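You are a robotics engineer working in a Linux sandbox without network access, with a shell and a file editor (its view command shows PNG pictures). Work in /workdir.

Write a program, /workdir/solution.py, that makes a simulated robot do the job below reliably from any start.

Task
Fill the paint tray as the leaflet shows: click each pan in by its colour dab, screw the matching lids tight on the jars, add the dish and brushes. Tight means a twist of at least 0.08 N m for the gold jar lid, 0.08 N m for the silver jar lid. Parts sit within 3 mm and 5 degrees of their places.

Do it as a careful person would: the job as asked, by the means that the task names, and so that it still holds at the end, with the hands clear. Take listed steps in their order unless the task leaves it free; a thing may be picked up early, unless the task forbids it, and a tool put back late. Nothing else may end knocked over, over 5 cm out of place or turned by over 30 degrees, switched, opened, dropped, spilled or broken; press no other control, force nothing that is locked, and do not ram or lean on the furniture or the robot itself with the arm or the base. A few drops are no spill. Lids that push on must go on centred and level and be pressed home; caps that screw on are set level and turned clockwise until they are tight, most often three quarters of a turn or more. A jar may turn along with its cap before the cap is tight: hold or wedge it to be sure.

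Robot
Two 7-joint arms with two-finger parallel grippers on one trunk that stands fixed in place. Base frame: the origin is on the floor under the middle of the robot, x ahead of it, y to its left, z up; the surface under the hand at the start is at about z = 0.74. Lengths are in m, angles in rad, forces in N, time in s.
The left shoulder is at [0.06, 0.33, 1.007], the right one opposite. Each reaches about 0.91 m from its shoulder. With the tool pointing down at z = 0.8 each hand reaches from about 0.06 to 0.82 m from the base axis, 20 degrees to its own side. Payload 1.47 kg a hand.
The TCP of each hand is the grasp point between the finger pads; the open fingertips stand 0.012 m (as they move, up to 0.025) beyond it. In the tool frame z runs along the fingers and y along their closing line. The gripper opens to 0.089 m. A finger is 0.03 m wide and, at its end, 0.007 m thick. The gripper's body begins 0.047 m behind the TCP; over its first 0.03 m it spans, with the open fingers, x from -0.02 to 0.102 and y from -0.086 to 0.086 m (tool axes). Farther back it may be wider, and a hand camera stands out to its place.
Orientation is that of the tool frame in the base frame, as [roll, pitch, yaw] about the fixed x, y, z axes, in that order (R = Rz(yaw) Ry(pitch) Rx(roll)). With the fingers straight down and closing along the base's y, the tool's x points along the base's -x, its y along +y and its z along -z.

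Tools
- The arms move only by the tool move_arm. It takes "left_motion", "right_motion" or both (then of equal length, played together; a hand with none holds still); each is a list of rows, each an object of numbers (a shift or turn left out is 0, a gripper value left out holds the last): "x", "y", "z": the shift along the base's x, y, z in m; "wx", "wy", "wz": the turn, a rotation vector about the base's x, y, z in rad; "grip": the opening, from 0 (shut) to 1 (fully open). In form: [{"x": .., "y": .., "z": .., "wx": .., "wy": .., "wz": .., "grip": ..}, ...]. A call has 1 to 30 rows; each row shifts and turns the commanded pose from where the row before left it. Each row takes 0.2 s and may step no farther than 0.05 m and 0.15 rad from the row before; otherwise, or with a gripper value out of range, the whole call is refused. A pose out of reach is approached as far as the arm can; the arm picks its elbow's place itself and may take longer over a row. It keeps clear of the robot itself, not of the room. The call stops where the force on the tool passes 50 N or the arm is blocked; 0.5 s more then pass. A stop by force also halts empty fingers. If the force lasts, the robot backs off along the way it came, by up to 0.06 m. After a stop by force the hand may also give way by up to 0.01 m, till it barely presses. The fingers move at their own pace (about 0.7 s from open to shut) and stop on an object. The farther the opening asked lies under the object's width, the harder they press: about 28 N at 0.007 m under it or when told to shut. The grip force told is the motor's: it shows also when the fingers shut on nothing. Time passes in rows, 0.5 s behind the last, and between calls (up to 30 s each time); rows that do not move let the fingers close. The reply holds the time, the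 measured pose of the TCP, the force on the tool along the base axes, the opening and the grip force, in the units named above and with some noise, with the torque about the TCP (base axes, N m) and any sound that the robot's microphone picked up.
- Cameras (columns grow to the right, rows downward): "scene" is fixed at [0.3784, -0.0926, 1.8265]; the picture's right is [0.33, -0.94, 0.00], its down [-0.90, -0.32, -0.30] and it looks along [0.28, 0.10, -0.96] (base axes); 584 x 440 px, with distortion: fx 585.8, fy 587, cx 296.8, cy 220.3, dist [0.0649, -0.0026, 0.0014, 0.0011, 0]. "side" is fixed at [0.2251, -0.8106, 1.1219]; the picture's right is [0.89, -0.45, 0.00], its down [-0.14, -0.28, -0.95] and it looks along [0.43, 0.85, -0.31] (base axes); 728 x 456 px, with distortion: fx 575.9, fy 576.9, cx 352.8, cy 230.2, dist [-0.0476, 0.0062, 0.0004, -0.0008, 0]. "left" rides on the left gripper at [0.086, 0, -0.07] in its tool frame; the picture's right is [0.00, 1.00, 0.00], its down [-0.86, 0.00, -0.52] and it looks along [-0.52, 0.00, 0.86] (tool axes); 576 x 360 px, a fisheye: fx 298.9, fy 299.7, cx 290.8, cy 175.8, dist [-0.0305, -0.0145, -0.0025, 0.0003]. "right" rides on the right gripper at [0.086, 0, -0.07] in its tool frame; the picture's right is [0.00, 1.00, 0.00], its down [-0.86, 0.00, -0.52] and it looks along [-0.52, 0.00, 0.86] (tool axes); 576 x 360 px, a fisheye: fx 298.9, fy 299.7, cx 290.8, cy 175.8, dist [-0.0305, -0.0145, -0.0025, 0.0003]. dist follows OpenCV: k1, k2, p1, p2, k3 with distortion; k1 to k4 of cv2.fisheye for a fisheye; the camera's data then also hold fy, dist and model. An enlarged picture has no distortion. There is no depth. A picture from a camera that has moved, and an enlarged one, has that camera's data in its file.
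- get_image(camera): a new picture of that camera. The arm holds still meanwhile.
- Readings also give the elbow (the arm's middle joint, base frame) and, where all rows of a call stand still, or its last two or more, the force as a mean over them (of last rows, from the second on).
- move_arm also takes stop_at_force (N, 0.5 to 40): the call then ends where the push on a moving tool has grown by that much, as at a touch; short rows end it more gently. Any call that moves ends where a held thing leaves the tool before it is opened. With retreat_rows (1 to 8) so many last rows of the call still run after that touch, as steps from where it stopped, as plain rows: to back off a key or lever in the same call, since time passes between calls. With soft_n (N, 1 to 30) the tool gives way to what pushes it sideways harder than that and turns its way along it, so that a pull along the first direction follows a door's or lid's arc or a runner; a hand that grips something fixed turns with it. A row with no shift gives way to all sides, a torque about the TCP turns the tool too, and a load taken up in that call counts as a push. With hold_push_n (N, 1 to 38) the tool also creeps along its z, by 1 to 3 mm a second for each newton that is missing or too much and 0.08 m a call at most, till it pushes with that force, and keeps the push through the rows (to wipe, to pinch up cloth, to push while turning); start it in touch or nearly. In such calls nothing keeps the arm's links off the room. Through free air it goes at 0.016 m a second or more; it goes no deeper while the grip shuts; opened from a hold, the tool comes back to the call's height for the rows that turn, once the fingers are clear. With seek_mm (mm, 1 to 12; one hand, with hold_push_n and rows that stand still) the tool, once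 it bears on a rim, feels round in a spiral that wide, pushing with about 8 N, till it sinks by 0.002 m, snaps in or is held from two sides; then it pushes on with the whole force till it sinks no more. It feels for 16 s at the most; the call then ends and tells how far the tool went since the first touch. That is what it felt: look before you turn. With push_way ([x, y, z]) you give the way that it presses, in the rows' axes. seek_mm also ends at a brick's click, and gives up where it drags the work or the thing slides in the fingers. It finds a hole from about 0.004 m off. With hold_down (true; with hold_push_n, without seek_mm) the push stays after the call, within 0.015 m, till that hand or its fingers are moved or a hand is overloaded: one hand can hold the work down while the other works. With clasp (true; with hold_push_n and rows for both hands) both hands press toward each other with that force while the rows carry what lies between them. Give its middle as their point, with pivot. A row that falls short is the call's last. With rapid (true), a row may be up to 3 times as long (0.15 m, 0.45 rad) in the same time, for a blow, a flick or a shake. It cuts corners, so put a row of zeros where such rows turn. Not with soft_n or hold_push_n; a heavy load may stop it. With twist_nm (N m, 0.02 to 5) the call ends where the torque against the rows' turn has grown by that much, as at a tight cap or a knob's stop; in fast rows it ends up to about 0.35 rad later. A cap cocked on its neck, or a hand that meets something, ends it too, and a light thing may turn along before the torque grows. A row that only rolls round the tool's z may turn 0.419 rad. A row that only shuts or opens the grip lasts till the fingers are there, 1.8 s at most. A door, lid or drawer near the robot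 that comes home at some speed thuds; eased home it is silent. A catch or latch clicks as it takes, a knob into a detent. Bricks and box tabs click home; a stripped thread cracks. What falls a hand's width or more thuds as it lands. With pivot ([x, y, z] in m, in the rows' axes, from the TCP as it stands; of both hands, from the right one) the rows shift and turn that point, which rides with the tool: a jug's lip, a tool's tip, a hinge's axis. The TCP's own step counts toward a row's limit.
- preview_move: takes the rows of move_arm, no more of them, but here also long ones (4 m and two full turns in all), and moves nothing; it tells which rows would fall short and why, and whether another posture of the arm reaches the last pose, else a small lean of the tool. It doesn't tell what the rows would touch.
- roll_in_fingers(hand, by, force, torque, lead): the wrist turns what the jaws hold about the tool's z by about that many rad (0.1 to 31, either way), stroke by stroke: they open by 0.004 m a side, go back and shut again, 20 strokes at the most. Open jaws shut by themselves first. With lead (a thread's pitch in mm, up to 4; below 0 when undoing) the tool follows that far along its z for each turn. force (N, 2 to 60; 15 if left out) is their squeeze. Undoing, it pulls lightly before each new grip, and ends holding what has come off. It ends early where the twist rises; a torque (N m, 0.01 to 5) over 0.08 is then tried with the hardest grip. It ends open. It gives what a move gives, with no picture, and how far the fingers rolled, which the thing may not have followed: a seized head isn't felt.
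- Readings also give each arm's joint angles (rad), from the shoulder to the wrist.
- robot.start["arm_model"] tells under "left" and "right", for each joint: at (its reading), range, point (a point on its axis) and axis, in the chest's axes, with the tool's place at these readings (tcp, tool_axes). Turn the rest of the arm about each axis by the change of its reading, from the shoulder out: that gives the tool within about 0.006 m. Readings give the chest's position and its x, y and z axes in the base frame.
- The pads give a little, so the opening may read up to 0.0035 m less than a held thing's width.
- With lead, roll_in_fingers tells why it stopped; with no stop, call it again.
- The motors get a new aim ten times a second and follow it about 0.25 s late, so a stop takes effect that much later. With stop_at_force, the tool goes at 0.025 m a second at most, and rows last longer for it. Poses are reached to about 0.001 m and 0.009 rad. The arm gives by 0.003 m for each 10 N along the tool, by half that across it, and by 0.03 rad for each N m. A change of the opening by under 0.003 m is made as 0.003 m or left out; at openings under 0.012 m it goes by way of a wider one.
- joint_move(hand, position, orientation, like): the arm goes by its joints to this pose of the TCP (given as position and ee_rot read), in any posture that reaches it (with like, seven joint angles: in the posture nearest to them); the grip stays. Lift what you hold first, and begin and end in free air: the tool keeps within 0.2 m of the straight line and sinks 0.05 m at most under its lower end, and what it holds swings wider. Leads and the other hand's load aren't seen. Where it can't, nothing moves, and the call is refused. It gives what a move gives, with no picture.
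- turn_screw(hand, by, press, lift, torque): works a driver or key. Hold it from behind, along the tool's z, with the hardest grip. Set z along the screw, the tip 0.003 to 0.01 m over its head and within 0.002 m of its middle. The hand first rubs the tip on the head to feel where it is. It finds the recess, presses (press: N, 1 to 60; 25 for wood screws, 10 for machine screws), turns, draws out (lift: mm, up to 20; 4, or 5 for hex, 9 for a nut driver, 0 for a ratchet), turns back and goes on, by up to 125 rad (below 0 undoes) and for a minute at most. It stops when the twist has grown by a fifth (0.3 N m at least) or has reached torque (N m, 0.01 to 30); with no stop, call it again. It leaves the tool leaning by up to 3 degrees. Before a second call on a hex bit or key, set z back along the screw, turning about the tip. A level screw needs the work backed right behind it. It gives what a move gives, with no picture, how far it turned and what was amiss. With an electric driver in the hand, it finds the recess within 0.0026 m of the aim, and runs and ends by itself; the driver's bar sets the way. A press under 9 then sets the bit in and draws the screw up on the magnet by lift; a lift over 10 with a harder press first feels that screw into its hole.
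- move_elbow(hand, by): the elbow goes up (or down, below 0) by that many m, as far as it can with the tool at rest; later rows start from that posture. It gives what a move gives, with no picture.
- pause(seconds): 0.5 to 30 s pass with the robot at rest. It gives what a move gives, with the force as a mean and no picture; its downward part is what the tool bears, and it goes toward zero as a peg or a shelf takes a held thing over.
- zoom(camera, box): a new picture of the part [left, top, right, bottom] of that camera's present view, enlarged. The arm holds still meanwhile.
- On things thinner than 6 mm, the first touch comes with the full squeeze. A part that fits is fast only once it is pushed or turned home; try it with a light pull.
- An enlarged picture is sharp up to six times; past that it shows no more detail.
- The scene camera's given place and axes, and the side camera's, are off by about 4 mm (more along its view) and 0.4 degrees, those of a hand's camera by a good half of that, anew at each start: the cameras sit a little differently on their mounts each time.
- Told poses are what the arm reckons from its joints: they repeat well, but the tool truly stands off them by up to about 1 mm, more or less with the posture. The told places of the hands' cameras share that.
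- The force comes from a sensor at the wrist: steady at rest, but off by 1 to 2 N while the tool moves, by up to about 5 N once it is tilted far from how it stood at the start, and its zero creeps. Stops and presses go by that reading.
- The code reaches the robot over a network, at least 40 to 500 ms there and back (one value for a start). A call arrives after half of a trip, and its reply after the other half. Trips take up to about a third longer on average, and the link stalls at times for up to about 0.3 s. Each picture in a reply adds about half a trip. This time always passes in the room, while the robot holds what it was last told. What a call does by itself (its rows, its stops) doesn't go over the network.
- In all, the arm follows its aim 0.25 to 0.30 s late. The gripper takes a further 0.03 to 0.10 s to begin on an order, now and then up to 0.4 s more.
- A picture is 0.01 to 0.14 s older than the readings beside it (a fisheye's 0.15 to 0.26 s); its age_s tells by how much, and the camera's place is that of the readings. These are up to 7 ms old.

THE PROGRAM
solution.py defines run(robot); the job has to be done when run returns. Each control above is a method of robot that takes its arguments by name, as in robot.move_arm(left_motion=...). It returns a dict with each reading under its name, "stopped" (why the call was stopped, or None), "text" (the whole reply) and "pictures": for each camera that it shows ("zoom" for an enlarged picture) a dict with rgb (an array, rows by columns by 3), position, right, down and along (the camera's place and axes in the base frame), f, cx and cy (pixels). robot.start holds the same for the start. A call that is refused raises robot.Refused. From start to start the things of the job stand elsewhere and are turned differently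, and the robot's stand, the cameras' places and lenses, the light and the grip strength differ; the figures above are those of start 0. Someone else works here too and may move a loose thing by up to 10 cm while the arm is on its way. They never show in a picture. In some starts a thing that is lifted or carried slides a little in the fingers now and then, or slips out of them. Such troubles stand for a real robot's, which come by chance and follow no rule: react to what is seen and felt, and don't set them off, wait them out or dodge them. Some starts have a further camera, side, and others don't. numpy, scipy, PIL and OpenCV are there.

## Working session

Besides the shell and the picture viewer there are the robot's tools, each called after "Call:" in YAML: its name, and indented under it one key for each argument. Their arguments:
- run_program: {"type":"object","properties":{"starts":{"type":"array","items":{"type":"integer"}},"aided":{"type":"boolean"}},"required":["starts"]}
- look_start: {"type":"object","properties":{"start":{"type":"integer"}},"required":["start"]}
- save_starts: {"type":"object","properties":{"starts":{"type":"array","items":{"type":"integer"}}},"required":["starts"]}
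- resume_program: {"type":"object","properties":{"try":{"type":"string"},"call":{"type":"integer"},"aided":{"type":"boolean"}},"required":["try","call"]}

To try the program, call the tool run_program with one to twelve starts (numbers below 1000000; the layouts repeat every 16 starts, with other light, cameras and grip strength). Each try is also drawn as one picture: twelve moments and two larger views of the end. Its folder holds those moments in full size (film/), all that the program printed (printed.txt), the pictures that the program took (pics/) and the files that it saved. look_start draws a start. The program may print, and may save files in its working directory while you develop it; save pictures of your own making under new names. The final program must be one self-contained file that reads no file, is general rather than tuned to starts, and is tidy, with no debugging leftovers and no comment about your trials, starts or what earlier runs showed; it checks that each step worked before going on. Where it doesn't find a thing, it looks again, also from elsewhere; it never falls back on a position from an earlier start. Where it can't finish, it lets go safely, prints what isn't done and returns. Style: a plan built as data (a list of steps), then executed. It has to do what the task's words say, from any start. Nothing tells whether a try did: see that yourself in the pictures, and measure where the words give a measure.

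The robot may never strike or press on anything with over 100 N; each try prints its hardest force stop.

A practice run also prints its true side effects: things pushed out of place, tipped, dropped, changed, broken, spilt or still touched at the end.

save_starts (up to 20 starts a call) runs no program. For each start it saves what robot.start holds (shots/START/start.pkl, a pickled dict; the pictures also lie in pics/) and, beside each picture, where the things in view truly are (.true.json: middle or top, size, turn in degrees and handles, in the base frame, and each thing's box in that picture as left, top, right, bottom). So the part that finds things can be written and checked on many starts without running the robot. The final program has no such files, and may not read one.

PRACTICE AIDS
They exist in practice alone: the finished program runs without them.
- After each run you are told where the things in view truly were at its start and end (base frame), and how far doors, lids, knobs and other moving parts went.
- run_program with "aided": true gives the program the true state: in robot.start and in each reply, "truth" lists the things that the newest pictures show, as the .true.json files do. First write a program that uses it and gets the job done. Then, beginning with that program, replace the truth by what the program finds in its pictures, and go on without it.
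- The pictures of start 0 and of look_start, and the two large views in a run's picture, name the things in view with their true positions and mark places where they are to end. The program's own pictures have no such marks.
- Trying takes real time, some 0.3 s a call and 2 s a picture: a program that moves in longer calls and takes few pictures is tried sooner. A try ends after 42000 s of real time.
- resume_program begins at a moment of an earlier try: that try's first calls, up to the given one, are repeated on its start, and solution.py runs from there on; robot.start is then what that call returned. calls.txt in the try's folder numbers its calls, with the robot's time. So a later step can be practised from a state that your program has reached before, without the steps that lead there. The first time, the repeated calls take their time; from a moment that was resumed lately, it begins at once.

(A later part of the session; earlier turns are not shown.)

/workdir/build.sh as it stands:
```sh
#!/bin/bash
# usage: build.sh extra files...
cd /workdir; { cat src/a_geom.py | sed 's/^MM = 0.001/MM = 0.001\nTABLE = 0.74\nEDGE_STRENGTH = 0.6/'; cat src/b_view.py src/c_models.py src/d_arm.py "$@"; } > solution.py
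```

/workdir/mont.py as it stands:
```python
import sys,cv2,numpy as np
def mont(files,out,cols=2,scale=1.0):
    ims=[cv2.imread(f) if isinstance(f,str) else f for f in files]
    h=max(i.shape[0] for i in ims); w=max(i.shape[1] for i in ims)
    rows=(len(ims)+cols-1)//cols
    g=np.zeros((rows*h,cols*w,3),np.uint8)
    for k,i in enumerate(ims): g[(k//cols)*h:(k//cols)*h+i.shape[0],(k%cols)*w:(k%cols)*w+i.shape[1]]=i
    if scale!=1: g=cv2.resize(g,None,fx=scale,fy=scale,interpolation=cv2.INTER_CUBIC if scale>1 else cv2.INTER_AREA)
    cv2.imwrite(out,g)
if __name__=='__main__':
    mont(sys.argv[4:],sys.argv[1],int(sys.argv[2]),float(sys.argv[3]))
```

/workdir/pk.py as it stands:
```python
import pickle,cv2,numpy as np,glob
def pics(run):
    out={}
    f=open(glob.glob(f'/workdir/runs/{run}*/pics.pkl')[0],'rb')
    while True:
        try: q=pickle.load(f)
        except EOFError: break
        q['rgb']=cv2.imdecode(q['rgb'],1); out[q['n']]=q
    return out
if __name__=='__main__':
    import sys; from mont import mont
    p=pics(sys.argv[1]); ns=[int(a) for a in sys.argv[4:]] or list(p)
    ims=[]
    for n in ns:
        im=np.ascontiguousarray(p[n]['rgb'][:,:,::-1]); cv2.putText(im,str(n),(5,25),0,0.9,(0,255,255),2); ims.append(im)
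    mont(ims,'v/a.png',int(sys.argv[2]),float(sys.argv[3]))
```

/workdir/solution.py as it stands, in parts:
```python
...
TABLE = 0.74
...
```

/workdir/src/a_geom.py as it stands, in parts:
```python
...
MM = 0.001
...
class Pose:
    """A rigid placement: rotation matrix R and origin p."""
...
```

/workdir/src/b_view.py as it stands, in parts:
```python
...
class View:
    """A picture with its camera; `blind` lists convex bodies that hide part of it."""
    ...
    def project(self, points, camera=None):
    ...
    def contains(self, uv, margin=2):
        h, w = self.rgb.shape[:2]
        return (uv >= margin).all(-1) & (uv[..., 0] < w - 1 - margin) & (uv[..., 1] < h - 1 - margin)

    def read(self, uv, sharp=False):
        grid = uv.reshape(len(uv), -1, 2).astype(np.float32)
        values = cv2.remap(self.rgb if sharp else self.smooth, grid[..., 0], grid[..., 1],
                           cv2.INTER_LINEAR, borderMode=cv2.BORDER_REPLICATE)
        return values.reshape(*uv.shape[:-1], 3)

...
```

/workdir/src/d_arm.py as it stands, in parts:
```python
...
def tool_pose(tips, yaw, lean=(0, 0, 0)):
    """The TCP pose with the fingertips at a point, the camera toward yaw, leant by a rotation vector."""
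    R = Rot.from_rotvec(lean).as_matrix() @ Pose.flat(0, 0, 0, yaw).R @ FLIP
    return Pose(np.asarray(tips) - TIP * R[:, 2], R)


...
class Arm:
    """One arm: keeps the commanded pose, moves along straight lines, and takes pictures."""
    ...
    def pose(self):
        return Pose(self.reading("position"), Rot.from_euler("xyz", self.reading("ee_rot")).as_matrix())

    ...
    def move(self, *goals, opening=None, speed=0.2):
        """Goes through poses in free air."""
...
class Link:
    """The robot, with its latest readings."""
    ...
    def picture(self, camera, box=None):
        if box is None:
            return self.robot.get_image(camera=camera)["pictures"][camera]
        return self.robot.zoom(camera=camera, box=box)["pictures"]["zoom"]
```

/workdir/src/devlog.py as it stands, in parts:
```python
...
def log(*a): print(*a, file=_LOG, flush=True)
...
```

Call:
run_program:
  starts: [0]

```text
start 0: the program ran to its end; ended at 203 s after 100 calls; force stops 0; side effects: none; picture: runs/014_start0/film.png
truly, at the start (base frame, m): paint tray middle [0.594, 0.064, 0.755], turned -14.0 degrees; gold wax jar middle [0.613, -0.283, 0.757], turned -38.0 degrees; silver wax jar middle [0.561, -0.186, 0.757], turned -102.0 degrees; mixing dish middle [0.619, -0.393, 0.748], turned -113.0 degrees; blue paintbrush middle [0.739, -0.24, 0.756], turned -90.0 degrees; blue paintbrush middle [0.781, -0.24, 0.756], turned -90.0 degrees; white paint pan middle [0.681, 0.463, 0.746], turned 61.0 degrees; yellow paint pan middle [0.606, 0.416, 0.746], turned 44.0 degrees; orange paint pan middle [0.652, 0.339, 0.746], turned 5.0 degrees; red paint pan middle [0.645, 0.233, 0.746], turned 12.0 degrees; pink paint pan middle [0.841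, 0.321, 0.746], turned 113.0 degrees; purple paint pan middle [0.487, 0.299, 0.746], turned -77.0 degrees; blue paint pan middle [0.699, 0.293, 0.746], turned 175.0 degrees; teal paint pan middle [0.576, 0.324, 0.746], turned 56.0 degrees; green paint pan middle [0.724, 0.231, 0.746], turned 59.0 degrees; brown paint pan middle [0.545, 0.384, 0.746], turned -144.0 degrees
truly, at the end (base frame, m): paint tray middle [0.51, 0.032, 0.755], turned -15.0 degrees; gold wax jar middle [0.575, 0.065, 0.773], turned -16.0 degrees; silver wax jar middle [0.637, 0.048, 0.773], turned -104.0 degrees; mixing dish middle [0.595, -0.032, 0.764], turned 165.0 degrees; blue paintbrush middle [0.739, -0.24, 0.756], turned -90.0 degrees; blue paintbrush middle [0.781, -0.24, 0.756], turned -90.0 degrees; white paint pan middle [0.681, 0.463, 0.746], turned 61.0 degrees; yellow paint pan middle [0.606, 0.416, 0.746], turned 44.0 degrees; orange paint pan middle [0.652, 0.339, 0.746], turned 5.0 degrees; red paint pan middle [0.645, 0.233, 0.746], turned 12.0 degrees; pink paint pan middle [0.841, 0.321, 0.746], turned 113.0 degrees; purple paint pan middle [0.487, 0.299, 0.746], turned -77.0 degrees; blue paint pan middle [0.699, 0.293, 0.746], turned 175.0 degrees; teal paint pan middle [0.576, 0.324, 0.746], turned 56.0 degrees; green paint pan middle [0.724, 0.231, 0.746], turned 59.0 degrees; brown paint pan middle [0.545, 0.384, 0.746], turned -144.0 degrees
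```

```bash
cd /workdir && cat runs/014_start0/log.txt | grep -v "^left\|^right\|^chest\|^clock\|^fingers\|^strokes\|^stopped" | sed 's/ el [0-9.]*//' | cut -c1-330 | awk '/c46 /{f=1} f'
```

```text
  c46 84.2 move r n=9  [0.6481, -0.1225, 0.792] [-3.14, 0.0, -0.005] F [-0.2, -0.2, 0.4] Tz -0.01 w 0.0552 0.0 j7 0.145
  c47 pic right
part [ 0.63765676 -0.12577515  0.74      ] 0.0 0.5937365794347307 0.6095505617977528
  c48 85.7 move r n=2  [0.6397, -0.1255, 0.7848] [-3.135, -0.007, -0.007] F [1.5, -0.3, 3.6] Tz -0.06 w 0.0552 0.1 j7 0.136
  c49 86.9 move r n=4 {'stop_at_force': 4} [0.6403, -0.1241, 0.7842] [-3.133, -0.009, 0.002] F [-0.8, -0.9, 2.3] Tz 0.01 w 0.0552 0.2 j7 0.131 stop 3 (right hand): FORCE
  c50 88.2 move r n=1  [0.6402, -0.1238, 0.7837] [-3.138, -0.005, -0.003] F [-0.1, -0.3, 0.2] Tz -0.01 w 0.0 15.9 j7 0.138
  c51 93.0 move r n=20  [0.5774, 0.0648, 0.8382] [-3.136, -0.007, 2.248] F [0.0, -0.1, 0.3] Tz -0.01 w 0.0 16.2 j7 -1.578
  c52 pic right
tray [ 0.3   0.49 -0.09] 0.8571394702230994 0.8555389221556886
jar [55.49928081 48.38695428  0.        ] 0.630057803468208
  c53 94.5 move r n=2  [0.5752, 0.0674, 0.8377] [-3.138, -0.007, 2.257] F [0.1, -0.1, 0.3] Tz -0.01 w 0.0 16.4 j7 -1.581
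over [ 0.81  1.55 12.89]
  c54 96.8 move r n=8 {'stop_at_force': 3} [0.5754, 0.0673, 0.8215] [-3.136, -0.007, 2.257] F [-0.1, -0.1, 0.4] Tz 0.0 w 0.0 16.2 j7 -1.58
touch [ 0.98  1.43 -3.31]
  c55 pic right
  c56 98.2 move r n=2 {'hold_push_n': 4, 'twist_nm': 0.12} [0.5753, 0.0676, 0.8187] [-3.136, -0.009, 1.857] F [0.2, -0.1, 0.4] Tz -0.01 w 0.0 16.4 j7 -1.211
turn [-0.02  1.18 -6.12]
  c57 99.3 move r n=2 {'hold_push_n': 4, 'twist_nm': 0.12} [0.5764, 0.0667, 0.8149] [-3.136, -0.007, 1.454] F [0.2, -0.5, 0.0] Tz -0.01 w 0.0 16.4 j7 -0.84
turn [ 0.36  0.28 -9.91]
  c58 100.4 move r n=2 {'hold_push_n': 4, 'twist_nm': 0.12} [0.5769, 0.0677, 0.8143] [3.14, -0.009, 1.051] F [0.9, -0.6, 4.4] Tz 0.01 w 0.0 21.8 j7 -0.463
turn [ -0.06   1.54 -10.52]
  c59 101.5 move r n=2 {'hold_push_n': 4, 'twist_nm': 0.12} [0.5767, 0.0664, 0.8143] [3.14, -0.004, 0.649] F [0.1, -1.4, 5.4] Tz 0.02 w 0.0 22.6 j7 -0.089
turn [ -0.91   0.45 -10.5 ]
  c60 102.7 move r n=2 {'hold_push_n': 4, 'twist_nm': 0.12} [0.576, 0.0671, 0.8143] [3.141, -0.005, 0.248] F [-0.1, -2.5, 4.9] Tz 0.03 w 0.0 16.6 j7 0.283
turn [ -2.44   1.77 -10.51]
  c61 103.8 move r n=2 {'hold_push_n': 4, 'twist_nm': 0.12} [0.5755, 0.0672, 0.8142] [3.14, 0.0, -0.15] F [-0.5, -1.9, 4.1] Tz 0.01 w 0.0 22.4 j7 0.651
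turn [ -3.47   2.63 -10.59]
  c62 104.9 move r n=2 {'hold_push_n': 4, 'twist_nm': 0.12} [0.5749, 0.0667, 0.8142] [3.141, -0.002, -0.548] F [-0.9, -1.6, 4.1] Tz 0.01 w 0.0 21.5 j7 1.021
turn [ -3.76   3.09 -10.6 ]
  c63 106.1 move r n=2 {'hold_push_n': 4, 'twist_nm': 0.12} [0.5752, 0.0672, 0.8142] [-3.138, -0.002, -0.948] F [-0.3, -0.9, 3.4] Tz 0.01 w 0.0 16.2 j7 1.393
turn [ -2.99   4.74 -10.6 ]
  c64 pic right
  c65 108.6 roll r n=0 {'by': 6.0, 'force': 25, 'torque': 0.15, 'lead': 2.5} [0.575, 0.0672, 0.8142] [-3.138, -0.002, -0.944] F [-0.1, 0.1, 0.6] Tz 0.0 w 0.0 16.2 j7 1.389 fingers rolled: 0.0 strokes: 0 stopped: the jaws are shut, and hold nothing
roll [ -3.19   4.68 -10.6 ]
{'stopped': 'the jaws are shut, and hold nothing', 'clock': 108.6, 'fingers rolled': 0.0, 'strokes': 0, 'pictures': {}}
  c66 pic right
  c67 110.1 move r n=1  [0.5754, 0.067, 0.8152] [-3.138, -0.002, -0.944] F [-0.2, 0.0, 0.3] Tz -0.01 w 0.05 0.1 j7 1.389
  c68 111.4 move r n=2  [0.576, 0.0666, 0.8447] [-3.138, -0.002, -0.944] F [-0.3, 0.2, 0.4] Tz -0.01 w 0.05 0.0 j7 1.4
  c69 pic right
  c70 115.4 move r n=15  [0.6854, -0.2158, 0.792] [-3.14, 0.0, -0.007] F [-0.2, -0.1, 0.3] Tz -0.01 w 0.0552 0.0 j7 0.012
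  c71 pic right
part [ 0.67229349 -0.21892494  0.74      ] 0.0 0.7841660932962455 0.8820224719101124
  c72 116.9 move r n=2  [0.6724, -0.2183, 0.7819] [-3.14, 0.0, 0.001] F [-0.2, -0.1, 0.5] Tz -0.02 w 0.0552 0.1 j7 -0.003
  c73 118.4 move r n=4 {'stop_at_force': 4} [0.6728, -0.2191, 0.7676] [-3.14, 0.0, 0.001] F [-0.2, 0.1, 0.3] Tz -0.01 w 0.0552 0.1 j7 -0.009
  c74 119.5 move r n=1  [0.6728, -0.2191, 0.7679] [-3.142, 0.0, 0.001] F [-0.3, 0.0, 0.2] Tz -0.01 w 0.036 27.7 j7 -0.009
  c75 124.4 move r n=21  [0.6377, 0.0484, 0.8393] [3.141, -0.002, 2.252] F [-0.1, -0.2, 0.2] Tz -0.01 w 0.036 28.0 j7 -1.635
  c76 pic right
tray [ 0.46 -0.04  0.38] 0.8844204572798269 0.8157142857142857
jar [118.55004481  48.21315828   0.        ] 0.603448275862069
  c77 125.9 move r n=2  [0.6374, 0.0484, 0.8226] [3.141, -0.002, 2.258] F [-0.1, 0.0, 0.2] Tz 0.0 w 0.036 28.1 j7 -1.641
over [ 0.91  0.34 13.12]
  c78 128.1 move r n=9 {'stop_at_force': 3} [0.637, 0.0489, 0.8139] [3.141, -0.002, 2.258] F [-0.1, 0.1, 0.5] Tz 0.0 w 0.036 27.9 j7 -1.639 stop 8 (right hand): FORCE
touch [0.39 0.72 4.42]
  c79 pic right
  c80 148.4 roll r n=0 {'by': 6.0, 'force': 25, 'torque': 0.15, 'lead': 2.5} [0.6357, 0.049, 0.8109] [-3.136, -0.003, -0.6] F [-0.1, -0.1, 0.3] Tz -0.01 w 0.054 0.0 j7 1.077 fingers rolled: 6.004 strokes: 3
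roll [-1.61  1.03  1.42]
{'stopped': None, 'clock': 148.4, 'fingers rolled': 6.004, 'strokes': 3, 'pictures': {}}
  c81 pic right
  c82 175.5 roll r n=0 {'by': 6.0, 'force': 25, 'torque': 0.15, 'lead': 2.5} [0.6351, 0.0485, 0.8096] [-3.137, -0.003, -0.089] F [0.0, -0.1, 0.1] Tz -0.01 w 0.054 0.0 j7 0.632 fingers rolled: 3.211 strokes: 4 stopped: the twist at the wrist rose to the torque asked for
roll [-2.15  0.16  0.12]
{'stopped': 'the twist at the wrist rose to the torque asked for', 'clock': 175.5, 'fingers rolled': 3.211, 'strokes': 4, 'pictures': {}}
  c83 pic right
  c84 177.2 move r n=1  [0.6351, 0.0485, 0.8096] [-3.137, -0.003, -0.089] F [-0.1, -0.1, 0.1] Tz -0.01 w 0.05 0.1 j7 0.632
  c85 178.5 move r n=2  [0.6352, 0.048, 0.8394] [-3.137, -0.003, -0.089] F [-0.3, -0.3, -0.1] Tz -0.01 w 0.05 0.1 j7 0.634
  c86 pic right
  c87 183.0 move r n=18  [0.6181, -0.3927, 0.795] [3.14, -0.003, 1.171] F [-0.1, -0.2, 0.0] Tz -0.01 w 0.06 0.1 j7 -1.288
  c88 pic right
part [ 0.6194075  -0.39356645  0.74      ] 1.1735306396910743 0.8012891604717185 0.8151447661469933
  c89 184.5 move r n=2  [0.6189, -0.3927, 0.7842] [-3.138, 0.002, 1.182] F [-0.3, -0.3, -0.1] Tz -0.01 w 0.06 0.0 j7 -1.292
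  c90 186.1 move r n=4 {'stop_at_force': 4} [0.6192, -0.3938, 0.7716] [-3.14, 0.002, 1.171] F [0.0, -0.2, -0.1] Tz 0.0 w 0.06 0.1 j7 -1.286
  c91 187.9 move r n=1  [0.6191, -0.3938, 0.7717] [-3.14, 0.002, 1.171] F [0.0, -0.2, 0.1] Tz -0.01 w 0.044 28.4 j7 -1.286
  c92 192.9 move r n=21  [0.5949, -0.0322, 0.807] [3.14, -0.002, -0.26] F [0.0, -0.3, -0.3] Tz -0.01 w 0.044 28.1 j7 0.731
  c93 pic right
tray [-1.05  0.06  0.09] 0.758165819560421 0.8123644251626898
  c94 194.4 move r n=2  [0.593, -0.0315, 0.7964] [3.14, -0.002, -0.258] F [-0.1, -0.1, -0.4] Tz -0.01 w 0.044 27.6 j7 0.733
over [-0.36  0.25  8.61]
  c95 196.0 move r n=3 {'stop_at_force': 3} [0.5934, -0.0317, 0.7875] [-3.141, 0.0, -0.26] F [0.2, 0.0, 0.2] Tz -0.02 w 0.044 27.5 j7 0.731 stop 3 (right hand): FORCE
touch [ 0.01  0.23 -0.29]
  c96 197.6 move r n=6 {'stop_at_force': 10} [0.5937, -0.0315, 0.7875] [-3.141, 0.0, -0.258] F [-0.1, -0.1, 0.7] Tz -0.01 w 0.044 28.1 j7 0.731 stop 5 (right hand): FORCE
push [ 0.25  0.5  -0.29]
  c97 199.5 move r n=6 {'stop_at_force': 20} [0.5939, -0.0313, 0.7873] [-3.141, -0.004, -0.26] F [-6.5, -3.2, 15.3] Tz -0.2 w 0.044 27.6 j7 0.733
push [ 0.52  0.74 -0.49]
  c98 201.4 move r n=1  [0.5938, -0.0315, 0.7873] [-3.141, -0.002, -0.258] F [-0.2, -0.2, 0.0] Tz -0.01 w 0.0548 0.1 j7 0.733
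  c99 202.8 move r n=3  [0.593, -0.0318, 0.817] [-3.141, -0.002, -0.258] F [-0.2, -0.2, 0.0] Tz -0.01 w 0.0548 0.1 j7 0.735
  c100 pic right
```

```bash
cd /workdir && python pk.py 014 4 0.6 47 71 76 79 81 83 86 100
```

```text
(no output)
```

View /workdir/v/a.png

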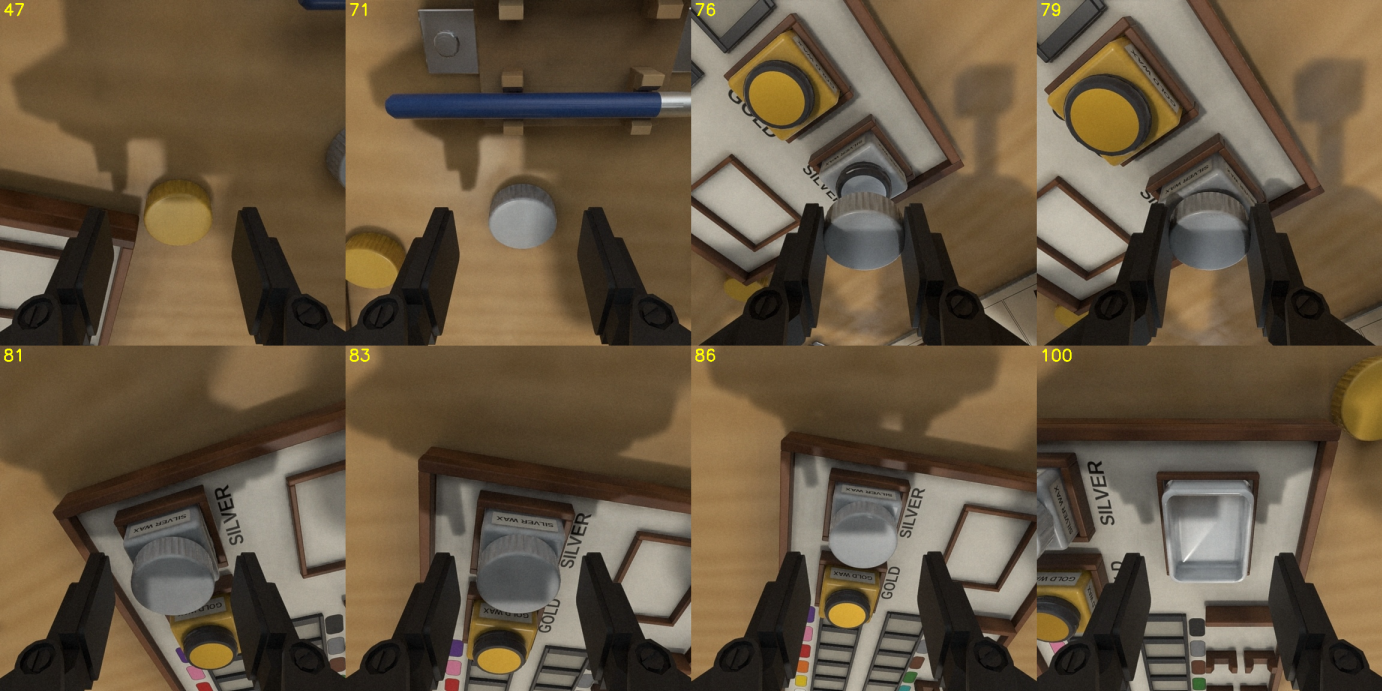

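```bash
cd /workdir && cat > src/e_survey0.py <<'E'
AREA = (0.26, 1.0, -0.78, 0.68)
def overview(link, camera, tiles, mount=Pose(), blind=()):
    whole = View(link.picture(camera), mount)
    eye, (x0, x1, y0, y1) = whole.camera.p, AREA
    y, x = np.meshgrid(np.arange(y1, y0, -MM), np.arange(x1, x0, -MM))
    points = np.dstack([x, y, np.full_like(x, TABLE)])
    uv = whole.project(points)
    seen = whole.contains(uv)
    rgb = whole.read(uv, sharp=True) * seen[..., None]
    low, high = uv[seen].min(0), uv[seen].max(0)
    side = np.sqrt(np.prod(high - low) / tiles)
    counts = np.maximum(1, np.round((high - low) / side)).astype(int)
    size = (high - low) / counts
    for cell in np.ndindex(*counts):
        first = low + size * cell
        inside = seen & (uv >= first).all(2) & (uv <= first + size).all(2)
        if inside.mean() > 0.01:
            tile = View(link.picture(camera, [int(v) for v in (*(first - 2), *(first + size + 3))]), mount)
            rgb[inside] = tile.read(tile.project(points), sharp=True)[inside]
    return dict(rgb=rgb, position=eye, right=(0, -1, 0), down=(-1, 0, 0), along=(0, 0, -1),
                f=(eye[2] - TABLE) / MM, cx=(y1 - eye[1]) / MM, cy=(x1 - eye[0]) / MM)
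E
cat > src/exp3.py <<'E'
def run(robot):
    link = Link(robot); L, R = Arm(link, 'left'), Arm(link, 'right')
    L.move(tool_pose([0.22, 0.52, 1.05], -0.5)); R.move(tool_pose([0.22, -0.52, 1.05], 0.5))
    out = {'scene': overview(link, 'scene', 8)}
    for A, s in ((L, 1), (R, -1)):
        A.move(tool_pose([0.42, 0.27 * s, 1.12], np.pi * 0.6 * -s)) if False else A.move(tool_pose([0.6, 0.27 * s, 1.12], 0.0))
        out[A.side] = overview(link, A.side, 3); out[A.side]['pose'] = (A.pose.p, A.pose.R)
        A.move(tool_pose([0.22, 0.52 * s, 1.05], -0.5 * s))
    for o in out.values(): o['rgb'] = np.clip(o['rgb'], 0, 255).round().astype(np.uint8)
    pickle.dump(out, open('over.pkl', 'wb'))
E
./build.sh src/e_survey0.py src/devlog.py src/exp3.py
```

```text
(no output)
```

Call:
run_program:
  starts: [17,18,19,22,26,28]

```text
start 17: the program ran to its end; ended at 30 s after 22 calls; force stops 0; side effects: none; picture: runs/015_start17/film.png
truly, at the start (base frame, m): paint tray middle [0.576, -0.092, 0.755], turned -89.0 degrees; gold wax jar middle [0.407, -0.388, 0.757], turned 20.0 degrees; silver wax jar middle [0.486, -0.301, 0.757], turned 140.0 degrees; mixing dish middle [0.448, -0.521, 0.748], turned -171.0 degrees; blue paintbrush middle [0.689, -0.39, 0.756], turned -90.0 degrees; blue paintbrush middle [0.731, -0.39, 0.756], turned -90.0 degrees; white paint pan middle [0.735, 0.365, 0.746], turned -77.0 degrees; yellow paint pan middle [0.408, 0.173, 0.746], turned -88.0 degrees; orange paint pan middle [0.741, 0.082, 0.746], turned -92.0 degrees; red paint pan middle [0.613, 0.119, 0.746], turned -120.0 degrees; pink paint pan middle [0.683, 0.191, 0.746], turned 127.0 degrees; purple paint pan middle [0.531, 0.131, 0.746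], turned 99.0 degrees; blue paint pan middle [0.754, 0.239, 0.746], turned 34.0 degrees; teal paint pan middle [0.548, 0.201, 0.746], turned 25.0 degrees; green paint pan middle [0.734, 0.022, 0.746], turned 5.0 degrees; brown paint pan middle [0.618, 0.424, 0.746], turned -49.0 degrees
truly, at the end (base frame, m): paint tray middle [0.576, -0.092, 0.755], turned -89.0 degrees; gold wax jar middle [0.407, -0.388, 0.757], turned 20.0 degrees; silver wax jar middle [0.486, -0.301, 0.757], turned 140.0 degrees; mixing dish middle [0.448, -0.521, 0.748], turned -171.0 degrees; blue paintbrush middle [0.689, -0.39, 0.756], turned -90.0 degrees; blue paintbrush middle [0.731, -0.39, 0.756], turned -90.0 degrees; white paint pan middle [0.735, 0.365, 0.746], turned -77.0 degrees; yellow paint pan middle [0.408, 0.173, 0.746], turned -88.0 degrees; orange paint pan middle [0.741, 0.082, 0.746], turned -92.0 degrees; red paint pan middle [0.613, 0.119, 0.746], turned -120.0 degrees; pink paint pan middle [0.683, 0.191, 0.746], turned 127.0 degrees; purple paint pan middle [0.531, 0.131, 0.746], turned 99.0 degrees; blue paint pan middle [0.754, 0.239, 0.746], turned 34.0 degrees; teal paint pan middle [0.548, 0.201, 0.746], turned 25.0 degrees; green paint pan middle [0.734, 0.022, 0.746], turned 5.0 degrees; brown paint pan middle [0.618, 0.424, 0.746], turned -49.0 degrees

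start 18: the program ran to its end; ended at 28 s after 21 calls; force stops 0; side effects: none; picture: runs/015_start18/film.png
truly, at the start (base frame, m): paint tray middle [0.676, -0.099, 0.755], turned -88.0 degrees; gold wax jar middle [0.467, -0.419, 0.757], turned -94.0 degrees; silver wax jar middle [0.445, -0.175, 0.757], turned -98.0 degrees; mixing dish middle [0.55, -0.546, 0.748], turned -36.0 degrees; blue paintbrush middle [0.739, -0.39, 0.756], turned -90.0 degrees; blue paintbrush middle [0.781, -0.39, 0.756], turned -90.0 degrees; white paint pan middle [0.753, 0.349, 0.746], turned -58.0 degrees; yellow paint pan middle [0.405, 0.206, 0.746], turned -44.0 degrees; orange paint pan middle [0.745, 0.168, 0.746], turned -118.0 degrees; red paint pan middle [0.692, 0.112, 0.746], turned -157.0 degrees; pink paint pan middle [0.637, 0.341, 0.746], turned 167.0 degrees; purple paint pan middle [0.475, 0.004, 0.746], turned 48.0 degrees; blue paint pan middle [0.537, 0.244, 0.746], turned -125.0 degrees; teal paint pan middle [0.498, 0.109, 0.746], turned -168.0 degrees; green paint pan middle [0.814, 0.069, 0.746], turned 32.0 degrees; brown paint pan middle [0.682, 0.301, 0.746], turned -154.0 degrees
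truly, at the end (base frame, m): paint tray middle [0.676, -0.099, 0.755], turned -88.0 degrees; gold wax jar middle [0.467, -0.419, 0.757], turned -94.0 degrees; silver wax jar middle [0.445, -0.175, 0.757], turned -98.0 degrees; mixing dish middle [0.55, -0.546, 0.748], turned -36.0 degrees; blue paintbrush middle [0.739, -0.39, 0.756], turned -90.0 degrees; blue paintbrush middle [0.781, -0.39, 0.756], turned -90.0 degrees; white paint pan middle [0.753, 0.349, 0.746], turned -58.0 degrees; yellow paint pan middle [0.405, 0.206, 0.746], turned -44.0 degrees; orange paint pan middle [0.745, 0.168, 0.746], turned -118.0 degrees; red paint pan middle [0.692, 0.112, 0.746], turned -157.0 degrees; pink paint pan middle [0.637, 0.341, 0.746], turned 167.0 degrees; purple paint pan middle [0.475, 0.004, 0.746], turned 48.0 degrees; blue paint pan middle [0.537, 0.244, 0.746], turned -125.0 degrees; teal paint pan middle [0.498, 0.109, 0.746], turned -168.0 degrees; green paint pan middle [0.814, 0.069, 0.746], turned 32.0 degrees; brown paint pan middle [0.682, 0.301, 0.746], turned -154.0 degrees

start 19: the program ran to its end; ended at 31 s after 21 calls; force stops 0; side effects: none; picture: runs/015_start19/film.png
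truly, at the start (base frame, m): paint tray middle [0.629, -0.148, 0.755], turned 12.0 degrees; gold wax jar middle [0.522, -0.418, 0.757], turned -152.0 degrees; silver wax jar middle [0.516, -0.334, 0.757], turned -105.0 degrees; mixing dish middle [0.652, -0.526, 0.748], turned 89.0 degrees; blue paintbrush middle [0.689, -0.39, 0.756], turned -90.0 degrees; blue paintbrush middle [0.731, -0.39, 0.756], turned -90.0 degrees; white paint pan middle [0.542, 0.244, 0.746], turned -152.0 degrees; yellow paint pan middle [0.42, 0.204, 0.746], turned 24.0 degrees; orange paint pan middle [0.773, 0.086, 0.746], turned 8.0 degrees; red paint pan middle [0.711, 0.064, 0.746], turned 155.0 degrees; pink paint pan middle [0.628, 0.332, 0.746], turned 130.0 degrees; purple paint pan middle [0.434, 0.056, 0.746], turned 103.0 degrees; blue paint pan middle [0.523, 0.114, 0.746], turned 134.0 degrees; teal paint pan middle [0.549, 0.038, 0.746], turned -68.0 degrees; green paint pan middle [0.684, 0.117, 0.746], turned 26.0 degrees; brown paint pan middle [0.479, 0.232, 0.746], turned 94.0 degrees
truly, at the end (base frame, m): paint tray middle [0.629, -0.148, 0.755], turned 12.0 degrees; gold wax jar middle [0.522, -0.418, 0.757], turned -152.0 degrees; silver wax jar middle [0.516, -0.334, 0.757], turned -105.0 degrees; mixing dish middle [0.652, -0.526, 0.748], turned 89.0 degrees; blue paintbrush middle [0.689, -0.39, 0.756], turned -90.0 degrees; blue paintbrush middle [0.731, -0.39, 0.756], turned -90.0 degrees; white paint pan middle [0.542, 0.244, 0.746], turned -152.0 degrees; yellow paint pan middle [0.42, 0.204, 0.746], turned 24.0 degrees; orange paint pan middle [0.773, 0.086, 0.746], turned 8.0 degrees; red paint pan middle [0.711, 0.064, 0.746], turned 155.0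 degrees; pink paint pan middle [0.628, 0.332, 0.746], turned 130.0 degrees; purple paint pan middle [0.434, 0.056, 0.746], turned 103.0 degrees; blue paint pan middle [0.523, 0.114, 0.746], turned 134.0 degrees; teal paint pan middle [0.549, 0.038, 0.746], turned -68.0 degrees; green paint pan middle [0.684, 0.117, 0.746], turned 26.0 degrees; brown paint pan middle [0.479, 0.232, 0.746], turned 94.0 degrees

start 22: the program ran to its end; ended at 28 s after 21 calls; force stops 0; side effects: none; picture: runs/015_start22/film.png
truly, at the start (base frame, m): paint tray middle [0.612, 0.012, 0.755], turned 1.0 degrees; gold wax jar middle [0.468, -0.241, 0.757], turned -169.0 degrees; silver wax jar middle [0.423, -0.177, 0.757], turned 125.0 degrees; mixing dish middle [0.575, -0.37, 0.748], turned -126.0 degrees; blue paintbrush middle [0.689, -0.29, 0.756], turned -90.0 degrees; blue paintbrush middle [0.731, -0.29, 0.756], turned -90.0 degrees; white paint pan middle [0.603, 0.415, 0.746], turned -95.0 degrees; yellow paint pan middle [0.52, 0.267, 0.746], turned -72.0 degrees; orange paint pan middle [0.735, 0.289, 0.746], turned -141.0 degrees; red paint pan middle [0.649, 0.21, 0.746], turned -70.0 degrees; pink paint pan middle [0.662, 0.443, 0.746], turned 1.0 degrees; purple paint pan middle [0.512, 0.212, 0.746], turned -75.0 degrees; blue paint pan middle [0.67, 0.287, 0.746], turned 31.0 degrees; teal paint pan middle [0.584, 0.324, 0.746], turned -134.0 degrees; green paint pan middle [0.669, 0.158, 0.746], turned 7.0 degrees; brown paint pan middle [0.519, 0.368, 0.746], turned -169.0 degrees
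truly, at the end (base frame, m): paint tray middle [0.612, 0.012, 0.755], turned 1.0 degrees; gold wax jar middle [0.468, -0.241, 0.757], turned -169.0 degrees; silver wax jar middle [0.423, -0.177, 0.757], turned 125.0 degrees; mixing dish middle [0.575, -0.37, 0.748], turned -126.0 degrees; blue paintbrush middle [0.689, -0.29, 0.756], turned -90.0 degrees; blue paintbrush middle [0.731, -0.29, 0.756], turned -90.0 degrees; white paint pan middle [0.603, 0.415, 0.746], turned -95.0 degrees; yellow paint pan middle [0.52, 0.267, 0.746], turned -72.0 degrees; orange paint pan middle [0.735, 0.289, 0.746], turned -141.0 degrees; red paint pan middle [0.649, 0.21, 0.746], turned -70.0 degrees; pink paint pan middle [0.662, 0.443, 0.746], turned 1.0 degrees; purple paint pan middle [0.512, 0.212, 0.746], turned -75.0 degrees; blue paint pan middle [0.67, 0.287, 0.746], turned 31.0 degrees; teal paint pan middle [0.584, 0.324, 0.746], turned -134.0 degrees; green paint pan middle [0.669, 0.158, 0.746], turned 7.0 degrees; brown paint pan middle [0.519, 0.368, 0.746], turned -169.0 degrees

start 26: the program ran to its end; ended at 30 s after 21 calls; force stops 0; side effects: none; picture: runs/015_start26/film.png
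truly, at the start (base frame, m): paint tray middle [0.627, -0.008, 0.755], turned 8.0 degrees; gold wax jar middle [0.458, -0.331, 0.757], turned -170.0 degrees; silver wax jar middle [0.5, -0.175, 0.757], turned -57.0 degrees; mixing dish middle [0.589, -0.46, 0.748], turned -1.0 degrees; blue paintbrush middle [0.739, -0.29, 0.756], turned -90.0 degrees; blue paintbrush middle [0.781, -0.29, 0.756], turned -90.0 degrees; white paint pan middle [0.61, 0.406, 0.746], turned 50.0 degrees; yellow paint pan middle [0.435, 0.278, 0.746], turned 6.0 degrees; orange paint pan middle [0.734, 0.289, 0.746], turned -14.0 degrees; red paint pan middle [0.714, 0.158, 0.746], turned -148.0 degrees; pink paint pan middle [0.819, 0.378, 0.746], turned 118.0 degrees; purple paint pan middle [0.479, 0.15, 0.746], turned -42.0 degrees; blue paint pan middle [0.696, 0.4, 0.746], turned 143.0 degrees; teal paint pan middle [0.547, 0.252, 0.746], turned 10.0 degrees; green paint pan middle [0.603, 0.16, 0.746], turned 129.0 degrees; brown paint pan middle [0.523, 0.397, 0.746], turned -140.0 degrees
truly, at the end (base frame, m): paint tray middle [0.627, -0.008, 0.755], turned 8.0 degrees; gold wax jar middle [0.458, -0.331, 0.757], turned -170.0 degrees; silver wax jar middle [0.5, -0.175, 0.757], turned -57.0 degrees; mixing dish middle [0.589, -0.46, 0.748], turned -1.0 degrees; blue paintbrush middle [0.739, -0.29, 0.756], turned -90.0 degrees; blue paintbrush middle [0.781, -0.29, 0.756], turned -90.0 degrees; white paint pan middle [0.61, 0.406, 0.746], turned 50.0 degrees; yellow paint pan middle [0.435, 0.278, 0.746], turned 6.0 degrees; orange paint pan middle [0.734, 0.289, 0.746], turned -14.0 degrees; red paint pan middle [0.714, 0.158, 0.746], turned -148.0 degrees; pink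 paint pan middle [0.819, 0.378, 0.746], turned 118.0 degrees; purple paint pan middle [0.479, 0.15, 0.746], turned -42.0 degrees; blue paint pan middle [0.696, 0.4, 0.746], turned 143.0 degrees; teal paint pan middle [0.547, 0.252, 0.746], turned 10.0 degrees; green paint pan middle [0.603, 0.16, 0.746], turned 129.0 degrees; brown paint pan middle [0.523, 0.397, 0.746], turned -140.0 degrees

start 28: the program ran to its end; ended at 29 s after 22 calls; force stops 0; side effects: none; picture: runs/015_start28/film.png
truly, at the start (base frame, m): paint tray middle [0.579, 0.019, 0.755], turned -164.0 degrees; gold wax jar middle [0.57, -0.192, 0.757], turned 5.0 degrees; silver wax jar middle [0.422, -0.199, 0.757], turned 115.0 degrees; mixing dish middle [0.364, -0.388, 0.748], turned -55.0 degrees; blue paintbrush middle [0.689, -0.29, 0.756], turned -90.0 degrees; blue paintbrush middle [0.731, -0.29, 0.756], turned -90.0 degrees; white paint pan middle [0.687, 0.492, 0.746], turned -96.0 degrees; yellow paint pan middle [0.466, 0.251, 0.746], turned -101.0 degrees; orange paint pan middle [0.877, 0.253, 0.746], turned 96.0 degrees; red paint pan middle [0.657, 0.208, 0.746], turned 109.0 degrees; pink paint pan middle [0.789, 0.388, 0.746], turned -173.0 degrees; purple paint pan middle [0.604, 0.219, 0.746], turned 91.0 degrees; blue paint pan middle [0.574, 0.337, 0.746], turned -73.0 degrees; teal paint pan middle [0.552, 0.193, 0.746], turned 101.0 degrees; green paint pan middle [0.763, 0.281, 0.746], turned -67.0 degrees; brown paint pan middle [0.488, 0.42, 0.746], turned 125.0 degrees
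truly, at the end (base frame, m): paint tray middle [0.579, 0.019, 0.755], turned -164.0 degrees; gold wax jar middle [0.57, -0.192, 0.757], turned 5.0 degrees; silver wax jar middle [0.422, -0.199, 0.757], turned 115.0 degrees; mixing dish middle [0.364, -0.388, 0.748], turned -55.0 degrees; blue paintbrush middle [0.689, -0.29, 0.756], turned -90.0 degrees; blue paintbrush middle [0.731, -0.29, 0.756], turned -90.0 degrees; white paint pan middle [0.687, 0.492, 0.746], turned -96.0 degrees; yellow paint pan middle [0.466, 0.251, 0.746], turned -101.0 degrees; orange paint pan middle [0.877, 0.253, 0.746], turned 96.0 degrees; red paint pan middle [0.657, 0.208, 0.746], turned 109.0 degrees; pink paint pan middle [0.789, 0.388, 0.746], turned -173.0 degrees; purple paint pan middle [0.604, 0.219, 0.746], turned 91.0 degrees; blue paint pan middle [0.574, 0.337, 0.746], turned -73.0 degrees; teal paint pan middle [0.552, 0.193, 0.746], turned 101.0 degrees; green paint pan middle [0.763, 0.281, 0.746], turned -67.0 degrees; brown paint pan middle [0.488, 0.42, 0.746], turned 125.0 degrees
```

```bash
cd /workdir && python - <<'E'
import pickle,glob,numpy as np
from mont import mont
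ims=[]
for s in (17,18,19,22,26,28):
    o=pickle.load(open(f'runs/015_start{s}/over.pkl','rb')); ims.append(o['scene']['rgb'][:,:,::-1]); print(s,np.round(o['scene']['position'],2), o['scene']['rgb'].shape)
mont(ims,'v/a.png',2,0.6)
o=pickle.load(open(f'runs/015_start18/over.pkl','rb'))
mont([o[k]['rgb'][:,:,::-1] for k in ('left','right')],'v/b.png',2,0.6)
E
```

```text
17 [ 0.35 -0.34  1.83] (740, 1460, 3)
18 [ 0.28 -0.27  1.83] (740, 1460, 3)
19 [ 0.35 -0.27  1.84] (740, 1460, 3)
22 [0.74 0.26 1.8 ] (740, 1460, 3)
26 [ 0.32 -0.34  2.14] (740, 1460, 3)
28 [0.35 0.32 1.83] (740, 1460, 3)
```

View /workdir/v/a.png

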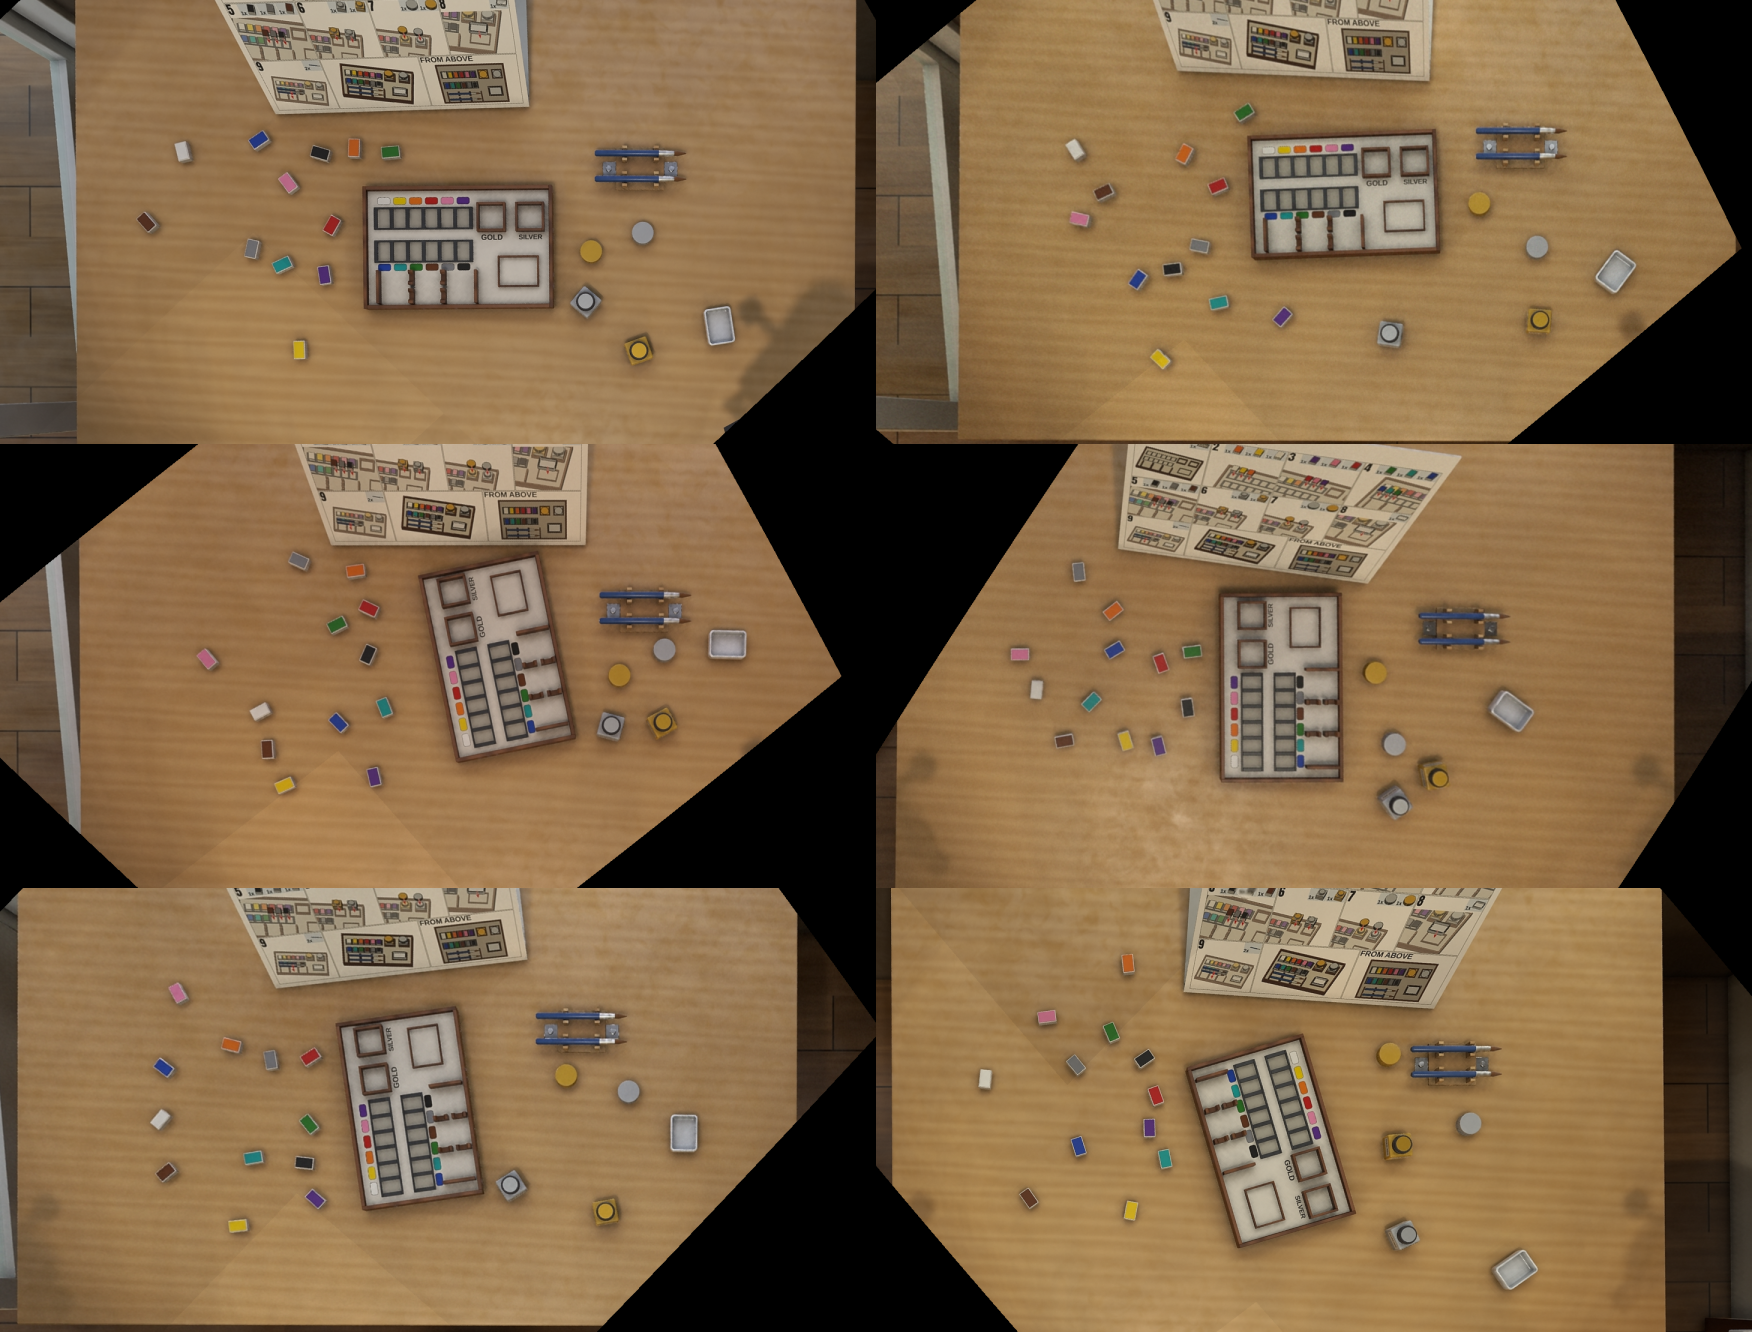

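View /workdir/v/b.png

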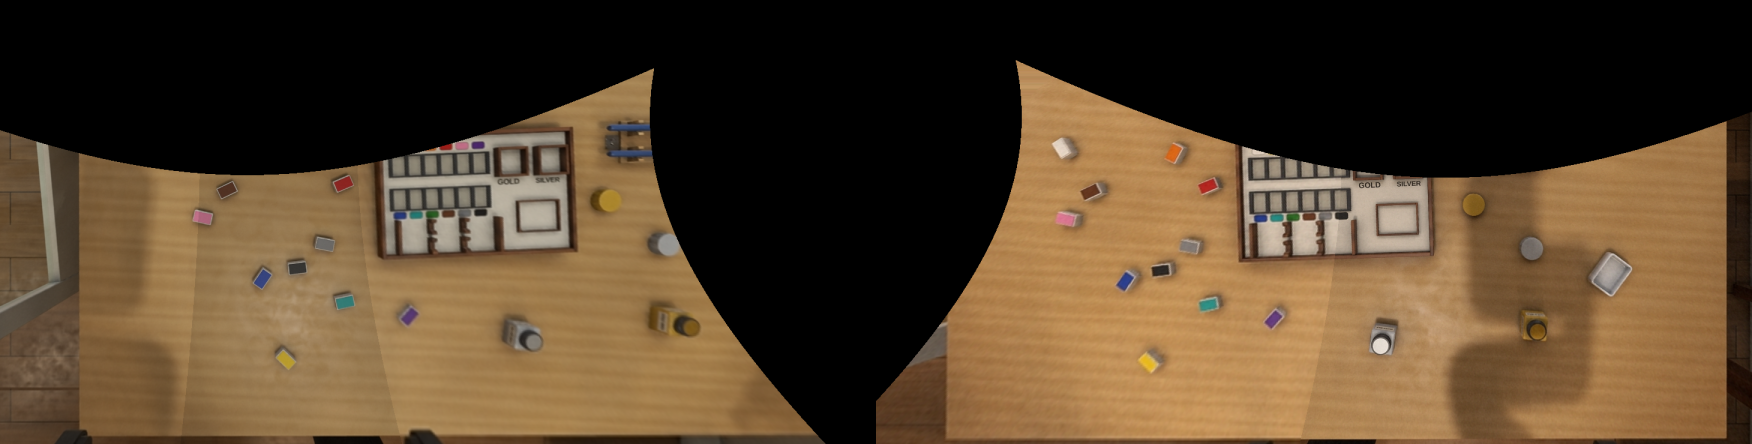

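```bash
cd /workdir && cat > t1.py <<'E'
import pickle,cv2,numpy as np
from mont import mont
from scipy import ndimage
ims=[]
for s,k in ((17,'scene'),(22,'scene'),(28,'scene'),(18,'right')):
    o=pickle.load(open(f'runs/015_start{s}/over.pkl','rb'))[k]
    rgb=cv2.GaussianBlur(o['rgb'].astype(np.float32),(0,0),1.2); seen=o['rgb'].max(2)>0
    l=np.log(rgb+12); ch=l-l.mean(2,keepdims=True)
    t=np.median(ch[seen],0); like=(np.linalg.norm(ch-t,axis=2)<0.16)&seen
    w=like.astype(np.float32)
    blur=lambda a:cv2.blur(cv2.blur(a,(61,61)),(61,61))
    bg=(blur(ch*w[...,None])+1e-3*t)/(blur(w)+1e-3)[...,None]
    d=np.linalg.norm(ch-bg,axis=2)
    ims.append(cv2.applyColorMap(np.clip(d/0.3*255,0,255).astype(np.uint8),cv2.COLORMAP_JET))
mont(ims,'v/a.png',2,0.6)
E
python t1.py
```

```text
(no output)
```

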